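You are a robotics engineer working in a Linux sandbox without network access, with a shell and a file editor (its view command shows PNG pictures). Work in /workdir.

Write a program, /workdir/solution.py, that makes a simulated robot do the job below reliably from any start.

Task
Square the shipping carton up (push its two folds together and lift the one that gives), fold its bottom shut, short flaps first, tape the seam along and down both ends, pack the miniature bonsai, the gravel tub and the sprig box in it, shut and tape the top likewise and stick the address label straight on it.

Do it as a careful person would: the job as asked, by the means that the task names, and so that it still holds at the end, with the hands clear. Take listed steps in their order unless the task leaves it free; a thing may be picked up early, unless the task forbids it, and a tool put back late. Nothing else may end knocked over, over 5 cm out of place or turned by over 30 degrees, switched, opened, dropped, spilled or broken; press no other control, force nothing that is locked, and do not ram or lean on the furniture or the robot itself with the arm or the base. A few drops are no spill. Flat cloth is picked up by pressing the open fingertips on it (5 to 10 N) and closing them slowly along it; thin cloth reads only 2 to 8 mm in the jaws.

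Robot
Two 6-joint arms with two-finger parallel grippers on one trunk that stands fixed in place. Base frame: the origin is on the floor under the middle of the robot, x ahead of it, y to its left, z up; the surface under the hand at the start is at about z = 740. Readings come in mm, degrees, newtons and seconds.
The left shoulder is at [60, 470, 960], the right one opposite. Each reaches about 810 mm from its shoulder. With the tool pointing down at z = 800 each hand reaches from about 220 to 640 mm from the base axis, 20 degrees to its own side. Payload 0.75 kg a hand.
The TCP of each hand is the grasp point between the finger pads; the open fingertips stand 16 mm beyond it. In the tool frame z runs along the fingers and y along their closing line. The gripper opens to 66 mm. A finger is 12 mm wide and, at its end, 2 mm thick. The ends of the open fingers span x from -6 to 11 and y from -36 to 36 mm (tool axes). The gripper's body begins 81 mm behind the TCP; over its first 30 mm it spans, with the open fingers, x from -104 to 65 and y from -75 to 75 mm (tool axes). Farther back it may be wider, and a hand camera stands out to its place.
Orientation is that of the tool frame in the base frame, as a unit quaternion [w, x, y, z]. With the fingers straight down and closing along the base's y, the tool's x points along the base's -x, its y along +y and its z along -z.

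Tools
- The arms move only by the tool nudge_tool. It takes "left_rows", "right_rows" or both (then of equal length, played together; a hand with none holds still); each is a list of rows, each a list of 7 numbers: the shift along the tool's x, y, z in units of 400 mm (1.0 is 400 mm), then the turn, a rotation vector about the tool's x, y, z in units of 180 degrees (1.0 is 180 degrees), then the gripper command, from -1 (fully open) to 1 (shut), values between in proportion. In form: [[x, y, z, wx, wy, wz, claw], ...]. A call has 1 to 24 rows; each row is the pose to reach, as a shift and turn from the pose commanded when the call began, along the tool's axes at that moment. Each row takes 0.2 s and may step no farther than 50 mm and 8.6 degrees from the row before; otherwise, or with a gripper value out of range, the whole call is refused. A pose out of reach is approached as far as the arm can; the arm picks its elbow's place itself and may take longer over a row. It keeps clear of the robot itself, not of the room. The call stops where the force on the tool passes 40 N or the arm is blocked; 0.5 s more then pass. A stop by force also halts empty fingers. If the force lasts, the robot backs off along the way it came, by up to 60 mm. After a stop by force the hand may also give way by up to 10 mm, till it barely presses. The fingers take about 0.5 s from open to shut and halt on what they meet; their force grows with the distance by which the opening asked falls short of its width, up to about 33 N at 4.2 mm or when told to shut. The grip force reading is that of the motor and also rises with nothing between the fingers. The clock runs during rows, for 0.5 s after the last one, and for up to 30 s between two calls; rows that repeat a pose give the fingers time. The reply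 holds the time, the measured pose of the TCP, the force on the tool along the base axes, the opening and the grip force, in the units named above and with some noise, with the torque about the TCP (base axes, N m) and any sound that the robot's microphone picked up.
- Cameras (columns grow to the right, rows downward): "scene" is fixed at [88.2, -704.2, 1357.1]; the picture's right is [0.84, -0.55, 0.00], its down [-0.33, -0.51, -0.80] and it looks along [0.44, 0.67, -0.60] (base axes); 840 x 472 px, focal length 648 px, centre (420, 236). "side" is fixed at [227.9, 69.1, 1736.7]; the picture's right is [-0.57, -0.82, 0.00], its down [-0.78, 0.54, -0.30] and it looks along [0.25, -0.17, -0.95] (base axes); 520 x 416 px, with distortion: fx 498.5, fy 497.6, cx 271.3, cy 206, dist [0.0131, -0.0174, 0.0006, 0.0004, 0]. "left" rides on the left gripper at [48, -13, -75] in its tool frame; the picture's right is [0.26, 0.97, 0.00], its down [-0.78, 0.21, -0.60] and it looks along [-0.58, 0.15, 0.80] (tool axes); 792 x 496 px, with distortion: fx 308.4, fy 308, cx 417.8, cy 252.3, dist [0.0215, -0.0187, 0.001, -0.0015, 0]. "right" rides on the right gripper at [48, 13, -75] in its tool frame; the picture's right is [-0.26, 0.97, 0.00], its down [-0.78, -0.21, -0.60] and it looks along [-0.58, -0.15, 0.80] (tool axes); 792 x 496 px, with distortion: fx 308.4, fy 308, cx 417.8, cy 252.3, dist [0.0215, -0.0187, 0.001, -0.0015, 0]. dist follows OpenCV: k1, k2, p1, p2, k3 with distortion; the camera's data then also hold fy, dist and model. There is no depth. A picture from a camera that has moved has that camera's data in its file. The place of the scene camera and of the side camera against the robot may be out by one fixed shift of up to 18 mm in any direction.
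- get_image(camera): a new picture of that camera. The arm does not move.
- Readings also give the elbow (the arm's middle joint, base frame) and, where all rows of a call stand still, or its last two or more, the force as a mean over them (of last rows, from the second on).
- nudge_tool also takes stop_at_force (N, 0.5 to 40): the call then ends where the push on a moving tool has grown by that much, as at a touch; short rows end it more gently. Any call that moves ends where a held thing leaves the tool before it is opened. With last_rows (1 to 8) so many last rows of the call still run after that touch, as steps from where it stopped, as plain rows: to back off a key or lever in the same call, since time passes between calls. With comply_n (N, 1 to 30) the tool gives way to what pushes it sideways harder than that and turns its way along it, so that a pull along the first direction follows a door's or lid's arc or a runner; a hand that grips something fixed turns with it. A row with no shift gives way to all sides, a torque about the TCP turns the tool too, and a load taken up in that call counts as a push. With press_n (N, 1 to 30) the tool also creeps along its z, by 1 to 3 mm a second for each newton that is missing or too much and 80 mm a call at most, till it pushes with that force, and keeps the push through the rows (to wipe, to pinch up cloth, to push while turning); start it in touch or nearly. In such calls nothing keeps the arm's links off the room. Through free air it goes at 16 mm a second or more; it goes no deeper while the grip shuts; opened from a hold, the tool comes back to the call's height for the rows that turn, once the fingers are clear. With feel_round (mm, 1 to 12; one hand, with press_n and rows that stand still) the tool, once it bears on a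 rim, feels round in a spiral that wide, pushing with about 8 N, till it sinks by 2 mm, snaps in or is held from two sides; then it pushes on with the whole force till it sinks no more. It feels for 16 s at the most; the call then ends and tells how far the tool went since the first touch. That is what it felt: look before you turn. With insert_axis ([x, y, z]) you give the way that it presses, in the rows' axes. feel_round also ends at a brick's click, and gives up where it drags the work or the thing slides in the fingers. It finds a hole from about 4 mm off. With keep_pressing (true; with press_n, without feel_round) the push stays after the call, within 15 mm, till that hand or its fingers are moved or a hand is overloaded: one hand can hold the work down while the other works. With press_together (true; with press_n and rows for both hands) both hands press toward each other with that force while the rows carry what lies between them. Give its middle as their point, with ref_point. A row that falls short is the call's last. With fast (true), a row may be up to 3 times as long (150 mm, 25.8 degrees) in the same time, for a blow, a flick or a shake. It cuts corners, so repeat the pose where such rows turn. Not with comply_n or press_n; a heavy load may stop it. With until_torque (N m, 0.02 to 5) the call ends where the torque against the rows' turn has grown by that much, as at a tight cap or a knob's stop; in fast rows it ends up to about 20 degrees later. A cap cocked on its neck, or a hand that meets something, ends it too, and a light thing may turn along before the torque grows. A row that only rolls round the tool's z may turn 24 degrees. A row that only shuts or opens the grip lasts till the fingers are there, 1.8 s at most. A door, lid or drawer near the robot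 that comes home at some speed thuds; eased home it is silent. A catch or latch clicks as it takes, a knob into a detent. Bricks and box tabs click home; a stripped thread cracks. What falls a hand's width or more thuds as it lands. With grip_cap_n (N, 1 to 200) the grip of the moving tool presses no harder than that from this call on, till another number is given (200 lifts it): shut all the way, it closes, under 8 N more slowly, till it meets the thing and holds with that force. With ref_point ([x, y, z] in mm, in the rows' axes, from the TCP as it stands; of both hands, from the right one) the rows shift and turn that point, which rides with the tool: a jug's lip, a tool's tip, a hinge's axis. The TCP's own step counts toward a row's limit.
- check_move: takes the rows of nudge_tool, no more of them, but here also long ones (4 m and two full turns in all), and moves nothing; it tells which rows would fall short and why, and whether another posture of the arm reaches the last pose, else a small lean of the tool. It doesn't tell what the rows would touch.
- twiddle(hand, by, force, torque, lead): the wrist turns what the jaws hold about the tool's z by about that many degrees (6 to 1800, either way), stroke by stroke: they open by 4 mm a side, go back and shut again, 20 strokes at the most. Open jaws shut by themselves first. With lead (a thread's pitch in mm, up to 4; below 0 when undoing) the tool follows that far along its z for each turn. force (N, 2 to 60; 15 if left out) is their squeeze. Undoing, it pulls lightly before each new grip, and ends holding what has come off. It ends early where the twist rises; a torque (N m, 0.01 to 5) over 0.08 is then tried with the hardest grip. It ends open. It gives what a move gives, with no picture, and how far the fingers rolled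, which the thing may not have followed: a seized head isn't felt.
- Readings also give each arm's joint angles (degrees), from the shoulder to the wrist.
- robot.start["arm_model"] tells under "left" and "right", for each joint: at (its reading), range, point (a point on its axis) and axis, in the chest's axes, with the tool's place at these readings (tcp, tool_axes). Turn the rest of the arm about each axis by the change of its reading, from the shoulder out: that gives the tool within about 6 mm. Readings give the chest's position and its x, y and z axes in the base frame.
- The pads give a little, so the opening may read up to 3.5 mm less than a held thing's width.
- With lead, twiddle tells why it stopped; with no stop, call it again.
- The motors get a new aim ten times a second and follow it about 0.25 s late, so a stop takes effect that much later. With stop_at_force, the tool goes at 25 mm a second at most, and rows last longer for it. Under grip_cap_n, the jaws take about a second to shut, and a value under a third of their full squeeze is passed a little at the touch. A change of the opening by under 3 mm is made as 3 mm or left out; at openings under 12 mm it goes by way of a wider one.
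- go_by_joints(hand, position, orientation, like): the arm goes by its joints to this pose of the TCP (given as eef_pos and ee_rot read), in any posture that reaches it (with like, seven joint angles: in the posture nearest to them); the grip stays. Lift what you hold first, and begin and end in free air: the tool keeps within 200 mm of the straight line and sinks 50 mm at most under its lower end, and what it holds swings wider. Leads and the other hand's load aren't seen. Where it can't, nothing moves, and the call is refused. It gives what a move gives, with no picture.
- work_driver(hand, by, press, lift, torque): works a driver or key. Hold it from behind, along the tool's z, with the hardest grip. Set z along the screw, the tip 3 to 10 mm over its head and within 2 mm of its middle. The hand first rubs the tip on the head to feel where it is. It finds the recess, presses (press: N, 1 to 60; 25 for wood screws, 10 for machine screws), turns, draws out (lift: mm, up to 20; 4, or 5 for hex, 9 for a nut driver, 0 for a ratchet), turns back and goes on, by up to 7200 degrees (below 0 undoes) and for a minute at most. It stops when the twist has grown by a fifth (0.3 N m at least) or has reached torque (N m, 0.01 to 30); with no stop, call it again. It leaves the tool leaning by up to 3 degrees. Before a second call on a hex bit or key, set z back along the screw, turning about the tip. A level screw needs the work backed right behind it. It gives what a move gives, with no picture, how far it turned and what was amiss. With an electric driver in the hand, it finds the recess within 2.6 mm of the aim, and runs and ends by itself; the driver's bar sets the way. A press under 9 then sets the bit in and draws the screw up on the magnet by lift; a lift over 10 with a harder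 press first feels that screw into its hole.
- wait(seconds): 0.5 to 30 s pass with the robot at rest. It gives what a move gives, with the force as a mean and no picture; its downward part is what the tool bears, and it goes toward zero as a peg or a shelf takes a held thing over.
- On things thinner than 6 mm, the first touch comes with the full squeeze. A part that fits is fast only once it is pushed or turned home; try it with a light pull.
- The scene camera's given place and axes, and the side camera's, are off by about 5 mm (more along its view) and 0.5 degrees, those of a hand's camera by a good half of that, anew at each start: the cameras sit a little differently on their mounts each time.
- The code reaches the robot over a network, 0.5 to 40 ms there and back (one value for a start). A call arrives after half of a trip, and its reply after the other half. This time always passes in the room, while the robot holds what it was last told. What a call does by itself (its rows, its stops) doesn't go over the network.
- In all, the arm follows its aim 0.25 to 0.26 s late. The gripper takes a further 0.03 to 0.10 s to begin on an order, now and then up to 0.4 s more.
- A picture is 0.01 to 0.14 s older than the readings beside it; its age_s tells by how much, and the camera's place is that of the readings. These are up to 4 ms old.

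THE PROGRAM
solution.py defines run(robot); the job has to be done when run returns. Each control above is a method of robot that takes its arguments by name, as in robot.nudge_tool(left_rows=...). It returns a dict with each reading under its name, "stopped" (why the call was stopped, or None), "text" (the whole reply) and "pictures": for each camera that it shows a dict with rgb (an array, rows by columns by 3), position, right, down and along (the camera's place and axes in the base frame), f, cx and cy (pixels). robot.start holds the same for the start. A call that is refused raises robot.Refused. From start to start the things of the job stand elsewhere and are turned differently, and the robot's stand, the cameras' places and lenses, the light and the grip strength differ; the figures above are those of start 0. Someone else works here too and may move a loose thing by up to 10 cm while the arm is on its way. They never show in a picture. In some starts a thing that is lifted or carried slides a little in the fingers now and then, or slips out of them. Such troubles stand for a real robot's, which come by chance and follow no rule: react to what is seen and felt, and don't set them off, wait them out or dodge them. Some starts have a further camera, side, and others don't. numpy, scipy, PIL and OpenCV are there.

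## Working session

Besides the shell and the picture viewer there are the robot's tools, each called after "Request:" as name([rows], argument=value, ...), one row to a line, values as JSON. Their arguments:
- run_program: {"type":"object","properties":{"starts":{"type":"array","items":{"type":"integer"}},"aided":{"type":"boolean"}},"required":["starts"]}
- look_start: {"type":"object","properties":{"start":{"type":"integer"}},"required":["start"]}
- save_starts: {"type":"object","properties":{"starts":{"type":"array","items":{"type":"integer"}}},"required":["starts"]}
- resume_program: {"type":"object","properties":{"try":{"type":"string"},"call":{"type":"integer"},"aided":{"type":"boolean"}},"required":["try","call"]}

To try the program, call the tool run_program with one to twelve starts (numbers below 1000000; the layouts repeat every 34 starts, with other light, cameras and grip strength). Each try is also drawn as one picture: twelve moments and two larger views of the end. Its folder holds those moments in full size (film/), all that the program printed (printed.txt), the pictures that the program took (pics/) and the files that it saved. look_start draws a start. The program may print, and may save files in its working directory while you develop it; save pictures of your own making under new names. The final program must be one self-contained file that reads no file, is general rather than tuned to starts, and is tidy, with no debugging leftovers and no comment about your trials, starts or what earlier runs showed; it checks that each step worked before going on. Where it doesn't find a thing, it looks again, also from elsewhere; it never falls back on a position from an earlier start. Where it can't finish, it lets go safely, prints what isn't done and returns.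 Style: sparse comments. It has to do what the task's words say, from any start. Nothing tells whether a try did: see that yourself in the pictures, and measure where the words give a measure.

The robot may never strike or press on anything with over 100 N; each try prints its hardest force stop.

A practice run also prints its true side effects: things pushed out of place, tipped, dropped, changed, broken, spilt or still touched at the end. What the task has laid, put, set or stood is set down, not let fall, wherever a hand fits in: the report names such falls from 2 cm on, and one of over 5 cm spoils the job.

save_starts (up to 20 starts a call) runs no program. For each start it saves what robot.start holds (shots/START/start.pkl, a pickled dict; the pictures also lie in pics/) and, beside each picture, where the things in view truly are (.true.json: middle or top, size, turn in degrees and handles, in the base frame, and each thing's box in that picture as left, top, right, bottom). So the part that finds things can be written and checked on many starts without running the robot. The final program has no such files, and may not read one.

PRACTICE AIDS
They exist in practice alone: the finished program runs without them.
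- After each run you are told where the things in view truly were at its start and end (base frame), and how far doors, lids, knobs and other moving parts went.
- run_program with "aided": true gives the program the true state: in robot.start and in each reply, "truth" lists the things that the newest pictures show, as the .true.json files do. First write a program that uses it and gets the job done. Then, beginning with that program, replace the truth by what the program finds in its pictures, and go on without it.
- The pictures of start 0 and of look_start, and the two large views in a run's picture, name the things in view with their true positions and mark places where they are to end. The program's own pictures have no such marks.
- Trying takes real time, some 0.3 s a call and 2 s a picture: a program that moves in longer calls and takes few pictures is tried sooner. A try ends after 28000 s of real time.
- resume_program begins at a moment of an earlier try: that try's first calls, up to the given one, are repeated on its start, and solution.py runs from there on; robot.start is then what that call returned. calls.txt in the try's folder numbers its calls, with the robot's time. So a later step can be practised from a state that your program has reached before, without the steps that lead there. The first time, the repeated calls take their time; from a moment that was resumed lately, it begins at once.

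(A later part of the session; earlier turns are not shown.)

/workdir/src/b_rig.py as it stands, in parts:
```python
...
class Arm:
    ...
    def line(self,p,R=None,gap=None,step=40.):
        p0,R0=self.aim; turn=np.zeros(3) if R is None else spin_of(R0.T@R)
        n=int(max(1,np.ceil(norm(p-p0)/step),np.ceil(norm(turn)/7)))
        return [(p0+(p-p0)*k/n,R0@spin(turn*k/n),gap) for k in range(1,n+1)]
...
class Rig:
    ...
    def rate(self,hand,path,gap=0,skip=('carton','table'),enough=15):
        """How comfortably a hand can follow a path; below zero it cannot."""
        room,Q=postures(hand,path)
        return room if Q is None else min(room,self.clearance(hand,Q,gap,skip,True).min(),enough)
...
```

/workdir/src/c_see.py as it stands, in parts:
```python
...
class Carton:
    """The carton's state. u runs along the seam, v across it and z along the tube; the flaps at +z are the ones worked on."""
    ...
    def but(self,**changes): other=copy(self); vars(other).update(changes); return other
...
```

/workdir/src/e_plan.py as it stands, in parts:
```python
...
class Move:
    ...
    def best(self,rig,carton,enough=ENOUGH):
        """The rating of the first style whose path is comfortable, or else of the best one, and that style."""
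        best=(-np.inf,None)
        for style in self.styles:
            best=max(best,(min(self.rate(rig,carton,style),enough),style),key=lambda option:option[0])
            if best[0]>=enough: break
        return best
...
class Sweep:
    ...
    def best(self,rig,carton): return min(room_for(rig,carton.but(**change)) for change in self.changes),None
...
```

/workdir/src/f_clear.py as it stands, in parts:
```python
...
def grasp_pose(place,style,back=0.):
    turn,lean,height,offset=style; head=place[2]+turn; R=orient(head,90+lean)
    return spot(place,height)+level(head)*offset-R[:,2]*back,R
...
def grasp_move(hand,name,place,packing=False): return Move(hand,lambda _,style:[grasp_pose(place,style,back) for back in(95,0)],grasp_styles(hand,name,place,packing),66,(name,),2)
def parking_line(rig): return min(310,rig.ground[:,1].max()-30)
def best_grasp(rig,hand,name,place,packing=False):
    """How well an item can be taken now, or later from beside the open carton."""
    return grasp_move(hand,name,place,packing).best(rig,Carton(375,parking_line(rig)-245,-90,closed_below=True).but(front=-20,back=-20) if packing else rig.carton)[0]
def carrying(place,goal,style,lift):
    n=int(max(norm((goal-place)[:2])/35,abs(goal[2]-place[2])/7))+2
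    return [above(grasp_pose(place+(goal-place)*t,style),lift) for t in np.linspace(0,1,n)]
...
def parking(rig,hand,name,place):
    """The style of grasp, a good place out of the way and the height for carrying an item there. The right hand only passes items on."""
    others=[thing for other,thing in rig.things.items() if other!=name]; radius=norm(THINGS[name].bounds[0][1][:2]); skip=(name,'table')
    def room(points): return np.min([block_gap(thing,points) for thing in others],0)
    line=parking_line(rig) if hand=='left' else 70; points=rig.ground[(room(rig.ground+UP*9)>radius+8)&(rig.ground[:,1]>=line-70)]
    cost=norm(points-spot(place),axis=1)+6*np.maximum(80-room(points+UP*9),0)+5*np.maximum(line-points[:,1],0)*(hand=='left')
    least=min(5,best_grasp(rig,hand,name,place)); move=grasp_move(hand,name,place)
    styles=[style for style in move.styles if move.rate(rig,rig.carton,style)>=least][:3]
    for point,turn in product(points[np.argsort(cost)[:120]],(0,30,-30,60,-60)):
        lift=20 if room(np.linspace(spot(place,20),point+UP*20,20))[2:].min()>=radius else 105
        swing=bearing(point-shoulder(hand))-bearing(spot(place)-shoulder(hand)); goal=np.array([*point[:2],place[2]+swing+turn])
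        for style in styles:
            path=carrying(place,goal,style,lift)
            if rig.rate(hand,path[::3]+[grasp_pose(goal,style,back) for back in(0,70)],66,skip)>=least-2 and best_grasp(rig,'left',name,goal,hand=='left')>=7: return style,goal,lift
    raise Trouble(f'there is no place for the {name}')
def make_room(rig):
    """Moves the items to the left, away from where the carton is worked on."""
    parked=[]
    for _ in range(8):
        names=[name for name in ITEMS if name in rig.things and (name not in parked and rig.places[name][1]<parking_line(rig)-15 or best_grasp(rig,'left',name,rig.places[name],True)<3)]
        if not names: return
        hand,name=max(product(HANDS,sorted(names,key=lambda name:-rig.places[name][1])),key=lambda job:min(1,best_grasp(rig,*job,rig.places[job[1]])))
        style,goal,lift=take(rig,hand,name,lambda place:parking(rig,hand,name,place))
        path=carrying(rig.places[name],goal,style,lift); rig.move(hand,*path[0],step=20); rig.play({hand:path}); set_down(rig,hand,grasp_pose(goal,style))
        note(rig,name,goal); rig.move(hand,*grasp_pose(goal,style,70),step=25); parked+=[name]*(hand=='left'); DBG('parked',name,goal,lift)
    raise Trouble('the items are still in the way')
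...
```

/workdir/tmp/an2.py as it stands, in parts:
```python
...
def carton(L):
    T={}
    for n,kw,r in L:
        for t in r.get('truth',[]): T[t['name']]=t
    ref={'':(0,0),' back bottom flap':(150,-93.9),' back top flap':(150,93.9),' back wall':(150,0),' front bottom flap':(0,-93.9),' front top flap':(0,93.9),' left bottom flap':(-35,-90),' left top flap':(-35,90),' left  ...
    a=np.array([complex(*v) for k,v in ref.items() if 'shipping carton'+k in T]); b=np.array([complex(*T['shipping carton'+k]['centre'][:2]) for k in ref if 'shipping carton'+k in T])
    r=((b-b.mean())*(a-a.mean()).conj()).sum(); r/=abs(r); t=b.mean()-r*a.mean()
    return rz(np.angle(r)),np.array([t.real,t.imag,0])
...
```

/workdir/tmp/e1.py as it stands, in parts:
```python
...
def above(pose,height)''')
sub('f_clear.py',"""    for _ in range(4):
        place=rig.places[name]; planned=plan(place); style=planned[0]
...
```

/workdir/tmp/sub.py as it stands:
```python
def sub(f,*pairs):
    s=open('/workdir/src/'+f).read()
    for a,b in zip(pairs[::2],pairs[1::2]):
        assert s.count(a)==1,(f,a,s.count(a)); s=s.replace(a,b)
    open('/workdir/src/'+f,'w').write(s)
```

```bash
cd /workdir/tmp && python3 - <<'E'
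from sub import sub
sub('f_clear.py','''def best_grasp(rig,hand,name,place,packing=False):
    """How well an item can be taken now, or later from beside the open carton."""
    return grasp_move(hand,name,place,packing).best(rig,Carton(375,parking_line(rig)-245,-90,closed_below=True).but(front=-20,back=-20) if packing else rig.carton)[0]
''','''def best_grasp(rig,hand,name,place,beside=None):
    """How well an item can be taken now, or later with the open carton standing that far beside the parking line."""
    return grasp_move(hand,name,place,bool(beside)).best(rig,Carton(375,parking_line(rig)-beside,-90,closed_below=True).but(front=-20,back=-20) if beside else rig.carton)[0]
''',"for point,turn in product(points[np.argsort(cost)[:120]],(0,30,-30,60,-60)):","for beside,point,turn in product((245,290),points[np.argsort(cost)[:120]],(0,30,-30,60,-60)):",
'''        for style in styles:
            path=carrying(place,goal,style,lift)
            if rig.rate(hand,path[::3]+[grasp_pose(goal,style,back) for back in(0,70)],66,skip)>=least-2 and best_grasp(rig,'left',name,goal,hand=='left')>=7: return style,goal,lift
''','''        for style in styles*(best_grasp(rig,'left',name,goal,beside*(hand=='left'))>=7):
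            if rig.rate(hand,carrying(place,goal,style,lift)[::3]+[grasp_pose(goal,style,back) for back in(0,70)],66,skip)>=least-2: return style,goal,lift
''',"rig.places[name],True)<3","rig.places[name],290)<3")
E
cd /workdir; sed -i 's/for style in styles\*(best_grasp(rig,.left.,name,goal,beside\*(hand==.left.))>=7):/for style in styles if best_grasp(rig,'"'left'"',name,goal,beside*(hand=='"'left'"'))>=7 else():/' src/f_clear.py; ./bd; ./dr
```

```text
ok: 0 1 2 3 4 5 6 7 8 9 10 11 12 13 14 15 17 18 19 20 21 22 23 24 25 26 27 28 29 30 31
```

```bash
cd /workdir && ls && wc -c src/* solution.py && cat bd
```

```text
__pycache__
bak
bd
bx
dev
dr
last
mk
mo
out
pics
runs
shots
solution.py
src
start0
tmp
  6760 src/a_kin.py
 12504 src/b_rig.py
 17982 src/c_see.py
 12799 src/d_find.py
  4974 src/e_plan.py
  8100 src/f_clear.py
  8325 src/g_flaps.py
  8560 src/h_square.py
 12161 src/i_tape.py
  2970 src/j_turn.py
  5157 src/k_pack.py
  3707 src/l_label.py
  3891 src/y_run.py
112162 solution.py
220052 total
#!/usr/bin/env python3
# bd [last step] [run first-step]   builds the dev solution
import sys,glob,pickle,base64,os
os.chdir('/workdir'); a=sys.argv[1:]; last=int(a[0]) if a else 99; st=''; off=first=0
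if len(a)>1:
    d=sorted(glob.glob(f'runs/{a[1]}*'))[0]; first=int(a[2]); off,raw=pickle.load(open(d+'/state.pkl','rb'))[first]; st=base64.b64encode(raw).decode(); print('resume',os.path.basename(d),'call',off)
src=''.join(open(x).read() for x in sorted(glob.glob('src/[a-y]_*.py')))+f'\nSTATE={st!r}; OFFSET={off}; FIRST={first}; LAST={last}\n'+open('dev/hook.py').read()
compile(src,'solution.py','exec'); open('solution.py','w').write(src)
```

Request:
run_program(starts=[14,15,16,17,18,19,20,21], aided=true)

```text
start 14: the program ran to its end; ended at 700 s after 499 calls; force stops 0; side effects: none; picture: runs/097_start14/film.png
truly, at the start (base frame, mm): shipping carton middle [476.0, -144.0, 742.0], turned -72.0 degrees; miniature bonsai middle [618.0, -74.0, 783.0], turned 147.0 degrees; shipping carton inside top [429.0, -160.0, 818.0], turned -72.0 degrees; gravel tub middle [438.0, 86.0, 771.0], turned 43.0 degrees; sprig box middle [326.0, 23.0, 757.0], turned -81.0 degrees; address label middle [595.0, 84.0, 815.0], turned -74.0 degrees; shipping carton front bottom flap middle [387.0, -174.0, 742.0], turned to 0.0 degrees (shut 90.0, open 0.0); shipping carton left bottom flap middle [380.0, -139.0, 748.0], turned to 0.0 degrees (shut 90.0, open 0.0); shipping carton back bottom flap middle [434.0, -316.0, 751.0], turned to 0.0 degrees (shut 90.0, open 0.0); shipping carton left wall middle [465.0, -111.0, 748.0], turned to 2.0 degrees (shut 90.0, open 0.0); shipping carton right bottom flap middle [449.0, -348.0, 744.0], turned to -0.0 degrees (shut 90.0, open 0.0); shipping carton back wall middle [523.0, -286.0, 751.0], turned to 178.0 degrees (shut 90.0, open 0.0); shipping carton right wall middle [534.0, -320.0, 744.0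], turned to 2.0 degrees (shut 90.0, open 0.0); label feeder middle [620.0, 91.0, 777.0], turned -74.0 degrees; shipping carton left top flap middle [550.0, -82.0, 748.0], turned to 0.0 degrees (shut 90.0, open 0.0); shipping carton front top flap middle [565.0, -114.0, 742.0], turned to 0.0 degrees (shut 90.0, open 0.0)
truly, at the end (base frame, mm): shipping carton middle [315.0, -220.0, 871.0], turned -49.0 degrees; miniature bonsai middle [546.0, 297.0, 783.0], turned -172.0 degrees; shipping carton inside top [372.0, -169.0, 921.0], turned -49.0 degrees; gravel tub middle [436.0, 297.0, 771.0], turned 64.0 degrees; sprig box middle [327.0, 300.0, 757.0], turned -56.0 degrees; address label middle [595.0, 84.0, 815.0], turned -74.0 degrees; shipping carton front bottom flap middle [338.0, -200.0, 950.0], turned to 53.3 degrees (shut 90.0, open 0.0); shipping carton right bottom flap middle [424.0, -226.0, 924.0], turned to 88.9 degrees (shut 90.0, open 0.0); shipping carton right wall middle [448.0, -256.0, 871.0], turned to 87.4 degrees (shut 90.0, open 0.0); shipping carton back bottom flap middle [412.0, -144.0, 950.0], turned to 53.3 degrees (shut 90.0, open 0.0); shipping carton left bottom flap middle [325.0, -117.0, 924.0], turned to 89.0 degrees (shut 90.0, open 0.0); shipping carton right top flap middle [448.0, -256.0, 782.0], turned to -0.0 degrees (shut 90.0, open 0.0); shipping carton front top flap middle [315.0, -219.0, 778.0], turned to 1.3 degrees (shut 90.0, open 0.0); shipping carton back wall middle [435.0, -124.0, 871.0], turned to 92.6 degrees (shut 90.0, open 0.0); shipping carton left wall middle [301.0, -87.0, 871.0], turned to 87.4 degrees (shut 90.0, open 0.0); shipping carton back top flap middle [434.0, -125.0, 778.0], turned to 1.6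 degrees (shut 90.0, open 0.0)
truly, parts that move: shipping carton front bottom flap turns from 90 (shut) to 0 (open) degrees: 0 at the start, -3.4 to 90.3 on the way, 53.3 at the end; shipping carton left bottom flap turns from 90 (shut) to 0 (open) degrees: 0 at the start, 0 to 141.1 on the way, 89 at the end; shipping carton back bottom flap turns from 90 (shut) to 0 (open) degrees: 0 at the start, -7 to 90.3 on the way, 53.3 at the end; shipping carton left wall turns from 90 (shut) to 0 (open) degrees: 2 at the start, 2 to 135 on the way, 87.4 at the end; shipping carton right bottom flap turns from 90 (shut) to 0 (open) degrees: -0 at the start, -0 to 141 on the way, 88.9 at the end; shipping carton back wall turns from 90 (shut) to 0 (open) degrees: 178 at the start, 45 to 178 on the way, 92.6 at the end; shipping carton right wall turns from 90 (shut) to 0 (open) degrees: 2 at the start, 2 to 135 on the way, 87.4 at the end; shipping carton left top flap turns from 90 (shut) to 0 (open) degrees: 0 at the start, 0 to 1.6 on the way, 0.8 at the end

start 15: the program ran to its end; ended at 1343 s after 1194 calls; force stops 0; side effects: none; picture: runs/097_start15/film.png
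truly, at the start (base frame, mm): shipping carton middle [394.0, -117.0, 742.0], turned -85.0 degrees; miniature bonsai middle [432.0, 63.0, 783.0], turned 2.0 degrees; shipping carton inside top [345.0, -122.0, 818.0], turned -85.0 degrees; gravel tub middle [539.0, 153.0, 771.0], turned -123.0 degrees; sprig box middle [383.0, 191.0, 757.0], turned 101.0 degrees; address label middle [660.0, 99.0, 815.0], turned -98.0 degrees; shipping carton left bottom flap middle [301.0, -90.0, 748.0], turned to 0.0 degrees (shut 90.0, open 0.0); shipping carton front bottom flap middle [301.0, -126.0, 742.0], turned to 0.0 degrees (shut 90.0, open 0.0); shipping carton left wall middle [391.0, -82.0, 748.0], turned to 2.0 degrees (shut 90.0, open 0.0); shipping carton back bottom flap middle [314.0, -275.0, 751.0], turned to 0.0 degrees (shut 90.0, open 0.0); shipping carton back wall middle [407.0, -267.0, 751.0], turned to 178.0 degrees (shut 90.0, open 0.0); shipping carton right bottom flap middle [321.0, -309.0, 744.0], turned to -0.0 degrees (shut 90.0, open 0.0); shipping carton left top flap middle [481.0, -74.0, 748.0], turned to 0.0 degrees (shut 90.0, open 0.0); shipping carton front top flap middle [488.0, -109.0, 742.0], turned to 0.0 degrees (shut 90.0, open 0.0); shipping carton right wall middle [410.0, -302.0, 744.0], turned to 2.0 degrees (shut 90.0, open 0.0); shipping carton back top flap middle [501.0, -258.0, 751.0], turned to 0.0 degrees (shut 90.0, open 0.0)
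truly, at the end (base frame, mm): miniature bonsai middle [384.0, -181.0, 786.0], turned 167.0 degrees; shipping carton inside top [378.0, -174.0, 748.0], turned -50.0 degrees; gravel tub middle [431.0, -236.0, 778.0], turned -40.0 degrees; sprig box middle [336.0, -127.0, 765.0], turned 128.0 degrees; address label middle [360.0, -189.0, 855.0], turned -141.0 degrees; shipping carton right top flap middle [425.0, -231.0, 849.0], turned to 90.0 degrees (shut 90.0, open 0.0); shipping carton back top flap middle [349.0, -200.0, 853.0], turned to 90.3 degrees (shut 90.0, open 0.0); shipping carton back wall middle [320.0, -224.0, 797.0], turned to 90.6 degrees (shut 90.0, open 0.0); shipping carton right wall middle [450.0, -260.0, 797.0], turned to 89.4 degrees (shut 90.0, open 0.0); shipping carton front top flap middle [408.0, -149.0, 853.0], turned to 90.2 degrees (shut 90.0, open 0.0); red tape gun middle [508.0, -500.0, 769.0], turned -3.0 degrees; shipping carton left top flap middle [331.0, -118.0, 849.0], turned to 90.0 degrees (shut 90.0, open 0.0); shipping carton back bottom flap middle [349.0, -200.0, 742.0], turned to 90.0 degrees (shut 90.0, open 0.0); shipping carton front bottom flap middle [408.0, -149.0, 742.0], turned to 90.0 degrees (shut 90.0, open 0.0); shipping carton left wall middle [307.0, -89.0, 797.0], turned to 89.4 degrees (shut 90.0, open 0.0); shipping carton left bottom flap middle [331.0, -118.0, 745.0], turned to 89.7 degrees (shut 90.0, open 0.0)
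truly, parts that move: shipping carton left bottom flap turns from 90 (shut) to 0 (open) degrees: 0 at the start, 0 to 141.1 on the way, 89.7 at the end; shipping carton front bottom flap turns from 90 (shut) to 0 (open) degrees: 0 at the start, -3 to 90.3 on the way, 90 at the end; shipping carton left wall turns from 90 (shut) to 0 (open) degrees: 2 at the start, 2 to 135 on the way, 89.4 at the end; shipping carton back bottom flap turns from 90 (shut) to 0 (open) degrees: 0 at the start, -6.2 to 90.3 on the way, 90 at the end; shipping carton back wall turns from 90 (shut) to 0 (open) degrees: 178 at the start, 45 to 178 on the way, 90.6 at the end; shipping carton right bottom flap turns from 90 (shut) to 0 (open) degrees: -0 at the start, -1.6 to 140.9 on the way, 89.8 at the end; shipping carton left top flap turns from 90 (shut) to 0 (open) degrees: 0 at the start, 0 to 141.1 on the way, 90 at the end; shipping carton front top flap turns from 90 (shut) to 0 (open) degrees: 0 at the start, -45.1 to 90.3 on the way, 90.2 at the end

start 16: the program ran to its end; ended at 1211 s after 1057 calls; force stops 0; side effects: none; picture: runs/097_start16/film.png
truly, at the start (base frame, mm): shipping carton middle [483.0, -194.0, 742.0], turned -93.0 degrees; miniature bonsai middle [435.0, 8.0, 783.0], turned -175.0 degrees; shipping carton inside top [434.0, -192.0, 818.0], turned -93.0 degrees; gravel tub middle [527.0, 232.0, 771.0], turned -67.0 degrees; sprig box middle [350.0, 42.0, 757.0], turned 79.0 degrees; address label middle [572.0, 60.0, 815.0], turned -103.0 degrees; shipping carton back bottom flap middle [382.0, -340.0, 751.0], turned to 0.0 degrees (shut 90.0, open 0.0); shipping carton front bottom flap middle [389.0, -190.0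, 742.0], turned to 0.0 degrees (shut 90.0, open 0.0); label feeder middle [597.0, 54.0, 777.0], turned -103.0 degrees; shipping carton left bottom flap middle [395.0, -155.0, 748.0], turned to 0.0 degrees (shut 90.0, open 0.0); shipping carton right bottom flap middle [385.0, -375.0, 744.0], turned to -0.0 degrees (shut 90.0, open 0.0); shipping carton back wall middle [476.0, -344.0, 751.0], turned to 178.0 degrees (shut 90.0, open 0.0); shipping carton left wall middle [485.0, -159.0, 748.0], turned to 2.0 degrees (shut 90.0, open 0.0); shipping carton right wall middle [475.0, -380.0, 744.0], turned to 2.0 degrees (shut 90.0, open 0.0); shipping carton back top flap middle [570.0, -349.0, 751.0], turned to 0.0 degrees (shut 90.0, open 0.0); shipping carton left top flap middle [575.0, -164.0, 748.0], turned to 0.0 degrees (shut 90.0, open 0.0)
truly, at the end (base frame, mm): miniature bonsai middle [388.0, -173.0, 786.0], turned 14.0 degrees; shipping carton inside top [382.0, -166.0, 748.0], turned -48.0 degrees; gravel tub middle [434.0, -227.0, 778.0], turned 34.0 degrees; sprig box middle [340.0, -119.0, 765.0], turned 132.0 degrees; address label middle [366.0, -180.0, 855.0], turned -138.0 degrees; shipping carton right top flap middle [431.0, -221.0, 849.0], turned to 90.0 degrees (shut 90.0, open 0.0); shipping carton back top flap middle [353.0, -192.0, 853.0], turned to 90.3 degrees (shut 90.0, open 0.0); shipping carton back wall middle [325.0, -217.0, 797.0], turned to 90.3 degrees (shut 90.0, open 0.0); shipping carton right wall middle [457.0, -250.0, 797.0], turned to 89.7 degrees (shut 90.0, open 0.0); shipping carton front top flap middle [411.0, -140.0, 853.0], turned to 90.2 degrees (shut 90.0, open 0.0); shipping carton left top flap middle [333.0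, -111.0, 849.0], turned to 90.0 degrees (shut 90.0, open 0.0); shipping carton back bottom flap middle [353.0, -192.0, 742.0], turned to 90.0 degrees (shut 90.0, open 0.0); red tape gun middle [582.0, -553.0, 769.0], turned 19.0 degrees; shipping carton front bottom flap middle [411.0, -140.0, 742.0], turned to 90.0 degrees (shut 90.0, open 0.0); shipping carton left wall middle [307.0, -83.0, 797.0], turned to 89.7 degrees (shut 90.0, open 0.0); shipping carton left bottom flap middle [333.0, -111.0, 745.0], turned to 89.7 degrees (shut 90.0, open 0.0)
truly, parts that move: shipping carton back bottom flap turns from 90 (shut) to 0 (open) degrees: 0 at the start, -6.1 to 90.3 on the way, 90 at the end; shipping carton front bottom flap turns from 90 (shut) to 0 (open) degrees: 0 at the start, -3.3 to 90.3 on the way, 90 at the end; shipping carton left bottom flap turns from 90 (shut) to 0 (open) degrees: 0 at the start, 0 to 141.1 on the way, 89.7 at the end; shipping carton right bottom flap turns from 90 (shut) to 0 (open) degrees: -0 at the start, -2.4 to 141.2 on the way, 89.8 at the end; shipping carton back wall turns from 90 (shut) to 0 (open) degrees: 178 at the start, 45.4 to 178 on the way, 90.3 at the end; shipping carton left wall turns from 90 (shut) to 0 (open) degrees: 2 at the start, 2 to 134.6 on the way, 89.7 at the end; shipping carton right wall turns from 90 (shut) to 0 (open) degrees: 2 at the start, 2 to 134.6 on the way, 89.7 at the end; shipping carton back top flap turns from 90 (shut) to 0 (open) degrees: 0 at the start, -45.2 to 90.3 on the way, 90.3 at the end

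start 17: the program ran to its end; ended at 1452 s after 1303 calls; force stops 0; side effects: none; picture: runs/097_start17/film.png
truly, at the start (base frame, mm): shipping carton middle [447.0, -139.0, 742.0], turned -84.0 degrees; miniature bonsai middle [419.0, 225.0, 783.0], turned -153.0 degrees; shipping carton inside top [398.0, -144.0, 818.0], turned -84.0 degrees; gravel tub middle [459.0, 75.0, 771.0], turned 81.0 degrees; sprig box middle [343.0, 60.0, 757.0], turned -38.0 degrees; address label middle [575.0, 217.0, 815.0], turned -86.0 degrees; shipping carton left bottom flap middle [354.0, -113.0, 748.0], turned to 0.0 degrees (shut 90.0, open 0.0); shipping carton front bottom flap middle [354.0, -148.0, 742.0], turned to 0.0 degrees (shut 90.0, open 0.0); shipping carton left wall middle [444.0, -104.0, 748.0], turned to 2.0 degrees (shut 90.0, open 0.0); shipping carton back bottom flap middle [369.0, -297.0, 751.0], turned to 0.0 degrees (shut 90.0, open 0.0); shipping carton back wall middle [462.0, -288.0, 751.0], turned to 178.0 degrees (shut 90.0, open 0.0); shipping carton left top flap middle [533.0, -95.0, 748.0], turned to 0.0 degrees (shut 90.0, open 0.0); label feeder middle [601.0, 219.0, 777.0], turned -86.0 degrees
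truly, at the end (base frame, mm): shipping carton middle [435.0, -131.0, 797.0], turned -51.0 degrees; miniature bonsai middle [383.0, -188.0, 786.0], turned -1.0 degrees; shipping carton inside top [375.0, -179.0, 748.0], turned -51.0 degrees; gravel tub middle [428.0, -242.0, 778.0], turned -100.0 degrees; sprig box middle [336.0, -132.0, 765.0], turned -55.0 degrees; address label middle [357.0, -186.0, 855.0], turned -141.0 degrees; shipping carton right top flap middle [422.0, -237.0, 849.0], turned to 89.9 degrees (shut 90.0, open 0.0); shipping carton back top flap middle [346.0, -204.0, 853.0], turned to 90.2 degrees (shut 90.0, open 0.0); shipping carton back wall middle [316.0, -228.0, 797.0], turned to 90.6 degrees (shut 90.0, open 0.0); shipping carton right wall middle [446.0, -267.0, 797.0], turned to 89.4 degrees (shut 90.0, open 0.0); shipping carton front top flap middle [405.0, -155.0, 853.0], turned to 90.2 degrees (shut 90.0, open 0.0); red tape gun middle [484.0, -545.0, 769.0], turned -9.0 degrees; shipping carton left top flap middle [330.0, -122.0, 849.0], turned to 89.9 degrees (shut 90.0, open 0.0); shipping carton back bottom flap middle [346.0, -204.0, 742.0], turned to 90.0 degrees (shut 90.0, open 0.0); shipping carton front bottom flap middle [405.0, -155.0, 742.0], turned to 90.0 degrees (shut 90.0, open 0.0); shipping carton left wall middle [306.0, -92.0, 797.0], turned to 89.4 degrees (shut 90.0, open 0.0)
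truly, parts that move: shipping carton left bottom flap turns from 90 (shut) to 0 (open) degrees: 0 at the start, 0 to 141.3 on the way, 89.7 at the end; shipping carton front bottom flap turns from 90 (shut) to 0 (open) degrees: 0 at the start, -3.7 to 90.3 on the way, 90 at the end; shipping carton left wall turns from 90 (shut) to 0 (open) degrees: 2 at the start, 2 to 133.7 on the way, 89.4 at the end; shipping carton back bottom flap turns from 90 (shut) to 0 (open) degrees: 0 at the start, -6.6 to 90.3 on the way, 90 at the end; shipping carton back wall turns from 90 (shut) to 0 (open) degrees: 178 at the start, 46.3 to 178 on the way, 90.6 at the end; shipping carton left top flap turns from 90 (shut) to 0 (open) degrees: 0 at the start, 0 to 140.8 on the way, 89.9 at the end; shipping carton back top flap turns from 90 (shut) to 0 (open) degrees: 0 at the start, -44.7 to 90.3 on the way, 90.2 at the end; shipping carton front top flap turns from 90 (shut) to 0 (open) degrees: 0 at the start, -45.6 to 90.3 on the way, 90.2 at the end

start 18: the program ran to its end; ended at 1318 s after 1095 calls; force stops 0; side effects: none; picture: runs/097_start18/film.png
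truly, at the start (base frame, mm): shipping carton middle [408.0, -123.0, 742.0], turned -68.0 degrees; miniature bonsai middle [354.0, 69.0, 783.0], turned -130.0 degrees; shipping carton inside top [362.0, -141.0, 818.0], turned -68.0 degrees; gravel tub middle [439.0, 98.0, 771.0], turned 11.0 degrees; sprig box middle [338.0, 218.0, 757.0], turned -15.0 degrees; address label middle [605.0, 147.0, 815.0], turned -89.0 degrees; shipping carton left wall middle [395.0, -90.0, 748.0], turned to 2.0 degrees (shut 90.0, open 0.0); shipping carton left bottom flap middle [312.0, -124.0, 748.0], turned to 0.0 degrees (shut 90.0, open 0.0); shipping carton front bottom flap middle [321.0, -158.0, 742.0], turned to 0.0 degrees (shut 90.0, open 0.0); shipping carton back wall middle [463.0, -262.0, 751.0], turned to 178.0 degrees (shut 90.0, open 0.0); shipping carton back bottom flap middle [376.0, -297.0, 751.0], turned to 0.0 degrees (shut 90.0, open 0.0); shipping carton left top flap middle [479.0, -57.0, 748.0], turned to 0.0 degrees (shut 90.0, open 0.0); shipping carton front top flap middle [495.0, -88.0, 742.0], turned to 0.0 degrees (shut 90.0, open 0.0); shipping carton right wall middle [477.0, -295.0, 744.0], turned to 2.0 degrees (shut 90.0, open 0.0); shipping carton right bottom flap middle [393.0, -328.0, 744.0], turned to -0.0 degrees (shut 90.0, open 0.0); shipping carton back top flap middle [551.0, -228.0, 751.0], turned to 0.0 degrees (shut 90.0, open 0.0)
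truly, at the end (base frame, mm): miniature bonsai middle [382.0, -184.0, 786.0], turned 41.0 degrees; shipping carton inside top [375.0, -176.0, 748.0], turned -49.0 degrees; gravel tub middle [428.0, -236.0, 778.0], turned -175.0 degrees; sprig box middle [333.0, -130.0, 765.0], turned -52.0 degrees; address label middle [362.0, -191.0, 855.0], turned -139.0 degrees; shipping carton right top flap middle [424.0, -232.0, 849.0], turned to 89.9 degrees (shut 90.0, open 0.0); shipping carton back top flap middle [347.0, -202.0, 853.0], turned to 90.2 degrees (shut 90.0, open 0.0); shipping carton back wall middle [318.0, -227.0, 797.0], turned to 90.6 degrees (shut 90.0, open 0.0); shipping carton right wall middle [449.0, -261.0, 797.0], turned to 89.4 degrees (shut 90.0, open 0.0); shipping carton front top flap middle [404.0, -150.0, 853.0], turned to 90.2 degrees (shut 90.0, open 0.0); red tape gun middle [507.0, -482.0, 769.0], turned 12.0 degrees; shipping carton left top flap middle [328.0, -120.0, 849.0], turned to 89.9 degrees (shut 90.0, open 0.0); shipping carton back bottom flap middle [347.0, -202.0, 742.0], turned to 90.0 degrees (shut 90.0, open 0.0); shipping carton front bottom flap middle [404.0, -150.0, 742.0], turned to 90.0 degrees (shut 90.0, open 0.0); shipping carton left wall middle [302.0, -92.0, 797.0], turned to 89.4 degrees (shut 90.0, open 0.0); shipping carton left bottom flap middle [328.0, -120.0, 745.0], turned to 89.7 degrees (shut 90.0, open 0.0)
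truly, parts that move: shipping carton left wall turns from 90 (shut) to 0 (open) degrees: 2 at the start, 2 to 135 on the way, 89.4 at the end; shipping carton left bottom flap turns from 90 (shut) to 0 (open) degrees: 0 at the start, 0 to 141.2 on the way, 89.7 at the end; shipping carton front bottom flap turns from 90 (shut) to 0 (open) degrees: 0 at the start, -1.4 to 90.3 on the way, 90 at the end; shipping carton back wall turns from 90 (shut) to 0 (open) degrees: 178 at the start, 45 to 178 on the way, 90.6 at the end; shipping carton back bottom flap turns from 90 (shut) to 0 (open) degrees: 0 at the start, -6.1 to 90.3 on the way, 90 at the end; shipping carton left top flap turns from 90 (shut) to 0 (open) degrees: 0 at the start, 0 to 141.3 on the way, 89.9 at the end; shipping carton front top flap turns from 90 (shut) to 0 (open) degrees: 0 at the start, -44.8 to 90.3 on the way, 90.2 at the end; shipping carton right wall turns from 90 (shut) to 0 (open) degrees: 2 at the start, 2 to 135 on the way, 89.4 at the end

start 19: the program ran to its end; ended at 1233 s after 1046 calls; force stops 0; side effects: none; picture: runs/097_start19/film.png
truly, at the start (base frame, mm): shipping carton middle [380.0, -149.0, 742.0], turned -91.0 degrees; miniature bonsai middle [410.0, 76.0, 783.0], turned 73.0 degrees; shipping carton inside top [330.0, -148.0, 818.0], turned -91.0 degrees; gravel tub middle [343.0, 211.0, 771.0], turned -37.0 degrees; sprig box middle [312.0, 47.0, 757.0], turned -175.0 degrees; address label middle [599.0, 128.0, 815.0], turned -83.0 degrees; shipping carton left bottom flap middle [290.0, -113.0, 748.0], turned to 0.0 degrees (shut 90.0, open 0.0); shipping carton front bottom flap middle [286.0, -148.0, 742.0],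 turned to 0.0 degrees (shut 90.0, open 0.0); shipping carton left wall middle [380.0, -113.0, 748.0], turned to 2.0 degrees (shut 90.0, open 0.0); shipping carton back bottom flap middle [284.0, -297.0, 751.0], turned to 0.0 degrees (shut 90.0, open 0.0); shipping carton back wall middle [378.0, -298.0, 751.0], turned to 178.0 degrees (shut 90.0, open 0.0); shipping carton left top flap middle [470.0, -114.0, 748.0], turned to 0.0 degrees (shut 90.0, open 0.0); shipping carton right bottom flap middle [288.0, -333.0, 744.0], turned to -0.0 degrees (shut 90.0, open 0.0); shipping carton front top flap middle [473.0, -149.0, 742.0], turned to 0.0 degrees (shut 90.0, open 0.0); shipping carton right wall middle [378.0, -334.0, 744.0], turned to 2.0 degrees (shut 90.0, open 0.0); label feeder middle [625.0, 131.0, 777.0], turned -83.0 degrees
truly, at the end (base frame, mm): shipping carton middle [441.0, -120.0, 797.0], turned -48.0 degrees; miniature bonsai middle [391.0, -179.0, 786.0], turned -113.0 degrees; shipping carton inside top [384.0, -171.0, 748.0], turned -48.0 degrees; sprig box middle [340.0, -125.0, 765.0], turned 131.0 degrees; address label middle [370.0, -181.0, 855.0], turned -138.0 degrees; shipping carton right top flap middle [433.0, -226.0, 849.0], turned to 90.0 degrees (shut 90.0, open 0.0); shipping carton back top flap middle [356.0, -198.0, 853.0], turned to 90.3 degrees (shut 90.0, open 0.0); shipping carton back wall middle [328.0, -223.0, 797.0], turned to 90.6 degrees (shut 90.0, open 0.0); red tape gun middle [444.0, -494.0, 769.0], turned 8.0 degrees; shipping carton right wall middle [459.0, -255.0, 797.0], turned to 89.4 degrees (shut 90.0, open 0.0); shipping carton front top flap middle [413.0, -145.0, 853.0], turned to 90.2 degrees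 (shut 90.0, open 0.0); shipping carton left top flap middle [335.0, -116.0, 849.0], turned to 90.0 degrees (shut 90.0, open 0.0); shipping carton back bottom flap middle [356.0, -198.0, 742.0], turned to 90.0 degrees (shut 90.0, open 0.0); shipping carton left wall middle [309.0, -88.0, 797.0], turned to 89.4 degrees (shut 90.0, open 0.0); shipping carton front bottom flap middle [413.0, -145.0, 742.0], turned to 90.0 degrees (shut 90.0, open 0.0); shipping carton left bottom flap middle [335.0, -116.0, 745.0], turned to 89.7 degrees (shut 90.0, open 0.0)
truly, parts that move: shipping carton left bottom flap turns from 90 (shut) to 0 (open) degrees: 0 at the start, 0 to 141 on the way, 89.7 at the end; shipping carton front bottom flap turns from 90 (shut) to 0 (open) degrees: 0 at the start, -5.2 to 90.3 on the way, 90 at the end; shipping carton left wall turns from 90 (shut) to 0 (open) degrees: 2 at the start, 2 to 135 on the way, 89.4 at the end; shipping carton back bottom flap turns from 90 (shut) to 0 (open) degrees: 0 at the start, -6.8 to 90.3 on the way, 90 at the end; shipping carton back wall turns from 90 (shut) to 0 (open) degrees: 178 at the start, 45 to 178 on the way, 90.6 at the end; shipping carton left top flap turns from 90 (shut) to 0 (open) degrees: 0 at the start, 0 to 141.2 on the way, 90 at the end; shipping carton right bottom flap turns from 90 (shut) to 0 (open) degrees: -0 at the start, -0.5 to 141.1 on the way, 89.7 at the end; shipping carton front top flap turns from 90 (shut) to 0 (open) degrees: 0 at the start, -44.7 to 90.3 on the way, 90.2 at the end

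start 20: the program ran to its end; ended at 1298 s after 1085 calls; force stops 0; side effects: none; picture: runs/097_start20/film.png
truly, at the start (base frame, mm): shipping carton middle [399.0, -115.0, 742.0], turned -92.0 degrees; miniature bonsai middle [368.0, 59.0, 783.0], turned 160.0 degrees; shipping carton inside top [349.0, -114.0, 818.0], turned -92.0 degrees; gravel tub middle [308.0, 211.0, 771.0], turned 143.0 degrees; sprig box middle [483.0, 254.0, 757.0], turned 20.0 degrees; address label middle [588.0, 173.0, 815.0], turned -88.0 degrees; shipping carton back wall middle [394.0, -265.0, 751.0], turned to 178.0 degrees (shut 90.0, open 0.0); shipping carton left wall middle [400.0, -80.0, 748.0], turned to 2.0 degrees (shut 90.0, open 0.0); shipping carton back bottom flap middle [301.0, -262.0, 751.0], turned to 0.0 degrees (shut 90.0, open 0.0); shipping carton front bottom flap middle [305.0, -112.0, 742.0], turned to 0.0 degrees (shut 90.0, open 0.0); shipping carton left bottom flap middle [310.0, -77.0, 748.0], turned to 0.0 degrees (shut 90.0, open 0.0); shipping carton back top flap middle [488.0, -268.0, 751.0], turned to 0.0 degrees (shut 90.0, open 0.0); shipping carton front top flap middle [493.0, -118.0, 742.0], turned to 0.0 degrees (shut 90.0, open 0.0); shipping carton left top flap middle [490.0, -83.0, 748.0], turned to 0.0 degrees (shut 90.0, open 0.0); leaflet middle [701.0, -170.0, 873.0], turned -94.0 degrees; label feeder middle [614.0, 174.0, 777.0], turned -88.0 degrees
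truly, at the end (base frame, mm): shipping carton middle [432.0, -122.0, 797.0], turned -49.0 degrees; miniature bonsai middle [383.0, -179.0, 786.0], turned -11.0 degrees; shipping carton inside top [374.0, -172.0, 748.0], turned -49.0 degrees; gravel tub middle [428.0, -233.0, 778.0], turned -158.0 degrees; sprig box middle [332.0, -127.0, 765.0], turned -52.0 degrees; address label middle [356.0, -186.0, 855.0], turned -139.0 degrees; shipping carton right top flap middle [422.0, -229.0, 849.0], turned to 89.9 degrees (shut 90.0, open 0.0); shipping carton back top flap middle [345.0, -198.0, 853.0], turned to 90.3 degrees (shut 90.0, open 0.0); shipping carton back wall middle [316.0, -223.0, 797.0], turned to 90.5 degrees (shut 90.0, open 0.0); shipping carton right wall middle [447.0, -257.0, 797.0], turned to 89.5 degrees (shut 90.0, open 0.0); red tape gun middle [449.0, -545.0, 769.0], turned 18.0 degrees; shipping carton front top flap middle [403.0, -147.0, 853.0], turned to 90.2 degrees (shut 90.0, open 0.0); shipping carton left top flap middle [326.0, -117.0, 849.0], turned to 90.0 degrees (shut 90.0, open 0.0); shipping carton back bottom flap middle [345.0, -198.0, 742.0], turned to 90.0 degrees (shut 90.0, open 0.0); shipping carton front bottom flap middle [403.0, -147.0, 742.0], turned to 90.0 degrees (shut 90.0, open 0.0); shipping carton left wall middle [301.0, -88.0, 797.0], turned to 89.5 degrees (shut 90.0, open 0.0)
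truly, parts that move: shipping carton back wall turns from 90 (shut) to 0 (open) degrees: 178 at the start, 45 to 178 on the way, 90.5 at the end; shipping carton left wall turns from 90 (shut) to 0 (open) degrees: 2 at the start, 2 to 135 on the way, 89.5 at the end; shipping carton back bottom flap turns from 90 (shut) to 0 (open) degrees: 0 at the start, -5.9 to 90.3 on the way, 90 at the end; shipping carton front bottom flap turns from 90 (shut) to 0 (open) degrees: 0 at the start, -4 to 90.3 on the way, 90 at the end; shipping carton left bottom flap turns from 90 (shut) to 0 (open) degrees: 0 at the start, 0 to 141.1 on the way, 89.7 at the end; shipping carton back top flap turns from 90 (shut) to 0 (open) degrees: 0 at the start, -45.1 to 90.3 on the way, 90.3 at the end; shipping carton front top flap turns from 90 (shut) to 0 (open) degrees: 0 at the start, -45.7 to 90.3 on the way, 90.2 at the end; shipping carton left top flap turns from 90 (shut) to 0 (open) degrees: 0 at the start, 0 to 141.3 on the way, 90 at the end

start 21: the program ran to its end; ended at 1219 s after 1032 calls; force stops 0; side effects: none; picture: runs/097_start21/film.png
truly, at the start (base frame, mm): shipping carton middle [356.0, -76.0, 742.0], turned -74.0 degrees; miniature bonsai middle [344.0, 296.0, 783.0], turned 24.0 degrees; shipping carton inside top [308.0, -89.0, 818.0], turned -74.0 degrees; gravel tub middle [379.0, 194.0, 771.0], turned -120.0 degrees; sprig box middle [469.0, 278.0, 757.0], turned 100.0 degrees; address label middle [562.0, 233.0, 815.0], turned -82.0 degrees; shipping carton left wall middle [347.0, -42.0, 748.0], turned to 2.0 degrees (shut 90.0, open 0.0); shipping carton left bottom flap middle [260.0, -67.0, 748.0], turned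 to 0.0 degrees (shut 90.0, open 0.0); shipping carton front bottom flap middle [266.0, -101.0, 742.0], turned to 0.0 degrees (shut 90.0, open 0.0); shipping carton left top flap middle [433.0, -17.0, 748.0], turned to 0.0 degrees (shut 90.0, open 0.0); shipping carton front top flap middle [446.0, -50.0, 742.0], turned to 0.0 degrees (shut 90.0, open 0.0); label feeder middle [588.0, 236.0, 777.0], turned -82.0 degrees; shipping carton back wall middle [397.0, -220.0, 751.0], turned to 178.0 degrees (shut 90.0, open 0.0); shipping carton back bottom flap middle [307.0, -246.0, 751.0], turned to 0.0 degrees (shut 90.0, open 0.0); shipping carton back top flap middle [487.0, -194.0, 751.0], turned to 0.0 degrees (shut 90.0, open 0.0); shipping carton right bottom flap middle [320.0, -278.0, 744.0], turned to -0.0 degrees (shut 90.0, open 0.0)
truly, at the end (base frame, mm): shipping carton middle [438.0, -120.0, 797.0], turned -49.0 degrees; miniature bonsai middle [386.0, -179.0, 786.0], turned 173.0 degrees; shipping carton inside top [380.0, -171.0, 748.0], turned -49.0 degrees; gravel tub middle [433.0, -230.0, 778.0], turned 39.0 degrees; sprig box middle [338.0, -126.0, 765.0], turned 129.0 degrees; address label middle [364.0, -183.0, 855.0], turned -140.0 degrees; shipping carton right top flap middle [428.0, -227.0, 849.0], turned to 90.0 degrees (shut 90.0, open 0.0); shipping carton back top flap middle [351.0, -197.0, 853.0], turned to 90.3 degrees (shut 90.0, open 0.0); red tape gun middle [437.0, -490.0, 769.0], turned 9.0 degrees; shipping carton back wall middle [322.0, -222.0, 797.0], turned to 90.5 degrees (shut 90.0, open 0.0); shipping carton right wall middle [453.0, -256.0, 797.0], turned to 89.5 degrees (shut 90.0, open 0.0); shipping carton front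 top flap middle [409.0, -145.0, 853.0], turned to 90.2 degrees (shut 90.0, open 0.0); shipping carton left top flap middle [332.0, -115.0, 849.0], turned to 90.0 degrees (shut 90.0, open 0.0); shipping carton back bottom flap middle [351.0, -197.0, 742.0], turned to 90.0 degrees (shut 90.0, open 0.0); shipping carton front bottom flap middle [409.0, -145.0, 742.0], turned to 90.0 degrees (shut 90.0, open 0.0); shipping carton left wall middle [307.0, -86.0, 797.0], turned to 89.5 degrees (shut 90.0, open 0.0)
truly, parts that move: shipping carton left wall turns from 90 (shut) to 0 (open) degrees: 2 at the start, 2 to 135 on the way, 89.5 at the end; shipping carton left bottom flap turns from 90 (shut) to 0 (open) degrees: 0 at the start, 0 to 141 on the way, 89.7 at the end; shipping carton front bottom flap turns from 90 (shut) to 0 (open) degrees: 0 at the start, -4.4 to 90.3 on the way, 90 at the end; shipping carton left top flap turns from 90 (shut) to 0 (open) degrees: 0 at the start, 0 to 141.2 on the way, 90 at the end; shipping carton front top flap turns from 90 (shut) to 0 (open) degrees: 0 at the start, -45.4 to 90.3 on the way, 90.2 at the end; shipping carton back wall turns from 90 (shut) to 0 (open) degrees: 178 at the start, 45 to 178 on the way, 90.5 at the end; shipping carton back bottom flap turns from 90 (shut) to 0 (open) degrees: 0 at the start, -6.2 to 90.3 on the way, 90 at the end; shipping carton back top flap turns from 90 (shut) to 0 (open) degrees: 0 at the start, -44.8 to 90.3 on the way, 90.3 at the end
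```

```bash
cd /workdir && for s in 14 15 16 17 18 19 20 21; do echo "== $s"; ./out 097_start$s 'Trouble|^[a-z_]+:[0-9]|review|Not done|not found' 170 | head -20; done
```

```text
== 14
# runs/097_start14
103 not found bonsai 485,60,0 73 485,61,3.8 41 0.4,0.4,2.6 |T 481,60,783 y164 t0
Trouble in the step "tape the bottom": stopped in row 13 (right hand): the held thing left the tool; the commanded pose is now the measured one
tape:1383 lay_tape:1213 travel:292 play:203 check:212
425 review <381,-171,-48.5 s86.9 90,90,54,53> 94 |T 375,-172 y-49 t90 kb53 kt2 fb53 ft1 lb89 lw87 rb89
Trouble in the step "tape the bottom": the fallen tape gun is out of reach
recover:1411 right_gun:1156 close_in:751 <lambda>:1156 righting:1150
449 review <381,-170,-48.6 s87.1 90,90,54,54> 91 |T 375,-172 y-49 t90 kb53 kt2 fb53 ft1 lb89 lw87 rb89
Trouble in the step "tape the bottom": the fallen tape gun is out of reach
recover:1411 right_gun:1156 close_in:751 <lambda>:1156 righting:1150
470 review <381,-170,-48.6 s87.1 90,90,54,54> 95 |T 375,-172 y-49 t90 kb53 kt2 fb53 ft1 lb89 lw87 rb89
Trouble in the step "tape the bottom": the fallen tape gun is out of reach
recover:1411 right_gun:1156 close_in:751 <lambda>:1156 righting:1150
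491 review <381,-170,-48.6 s87.0 90,90,54,54> 91 |T 375,-172 y-49 t90 kb53 kt2 fb53 ft1 lb89 lw87 rb89
Trouble in the step "tape the bottom": the fallen tape gun is out of reach
recover:1411 right_gun:1156 close_in:751 <lambda>:1156 righting:1150
Not done: tape the bottom, put the tape gun back, turn the carton over, spread the top flaps, pack the items, fold the top flaps, tape the top, put the tape gun back agai
== 15
# runs/097_start15
Trouble in the step "tape the bottom": the carton has slid out of reach
tape:1382
424 review <396,-176,-54.4 s87.2 85,90,51,50> 94 |T 394,-174 y-54 t90 kb50 fb50 ft1 lb89 lw87 rb89
== 16
# runs/097_start16
== 17
# runs/097_start17
Trouble in the step "make room for the carton": stopped in row 4 (left hand): the held thing left the tool; the commanded pose is now the measured one
make_room:817 play:203 check:212
87 review <450,-133,-83.6 s2.1L 0,0,0,0> 99 |T lw2
Trouble in the step "tape the bottom": the tape did not take
tape:1383 lay_tape:1216
560 review <400,-166,-36.9 s87.2 95,95,85,85> 90 |T 396,-171 y-38 t90 kb90 fb90 ft1 lb90 lw88 rb90
== 18
# runs/097_start18
== 19
# runs/097_start19
== 20
# runs/097_start20
Trouble in the step "stand it up": a pose was out of reach
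stand_up:1055 approach:741 settle:233 play:203 check:212
211 review <434,-112,-92.4 s48.6L 0,0,0,0> 91 |T 429,-113 y-92 t0 lw49 rb1
Trouble in the step "pack the items": the gravel tub has slipped out
pack_all:1320 pack:1312 move:219 play:203 check:212
654 review <361,100,-99.9 s92.8B 0.6,-0.5,-20,-19.8> 96 |T 355,100 y-100 t90 kt-20 ft-20 lw88
== 21
# runs/097_start21
```

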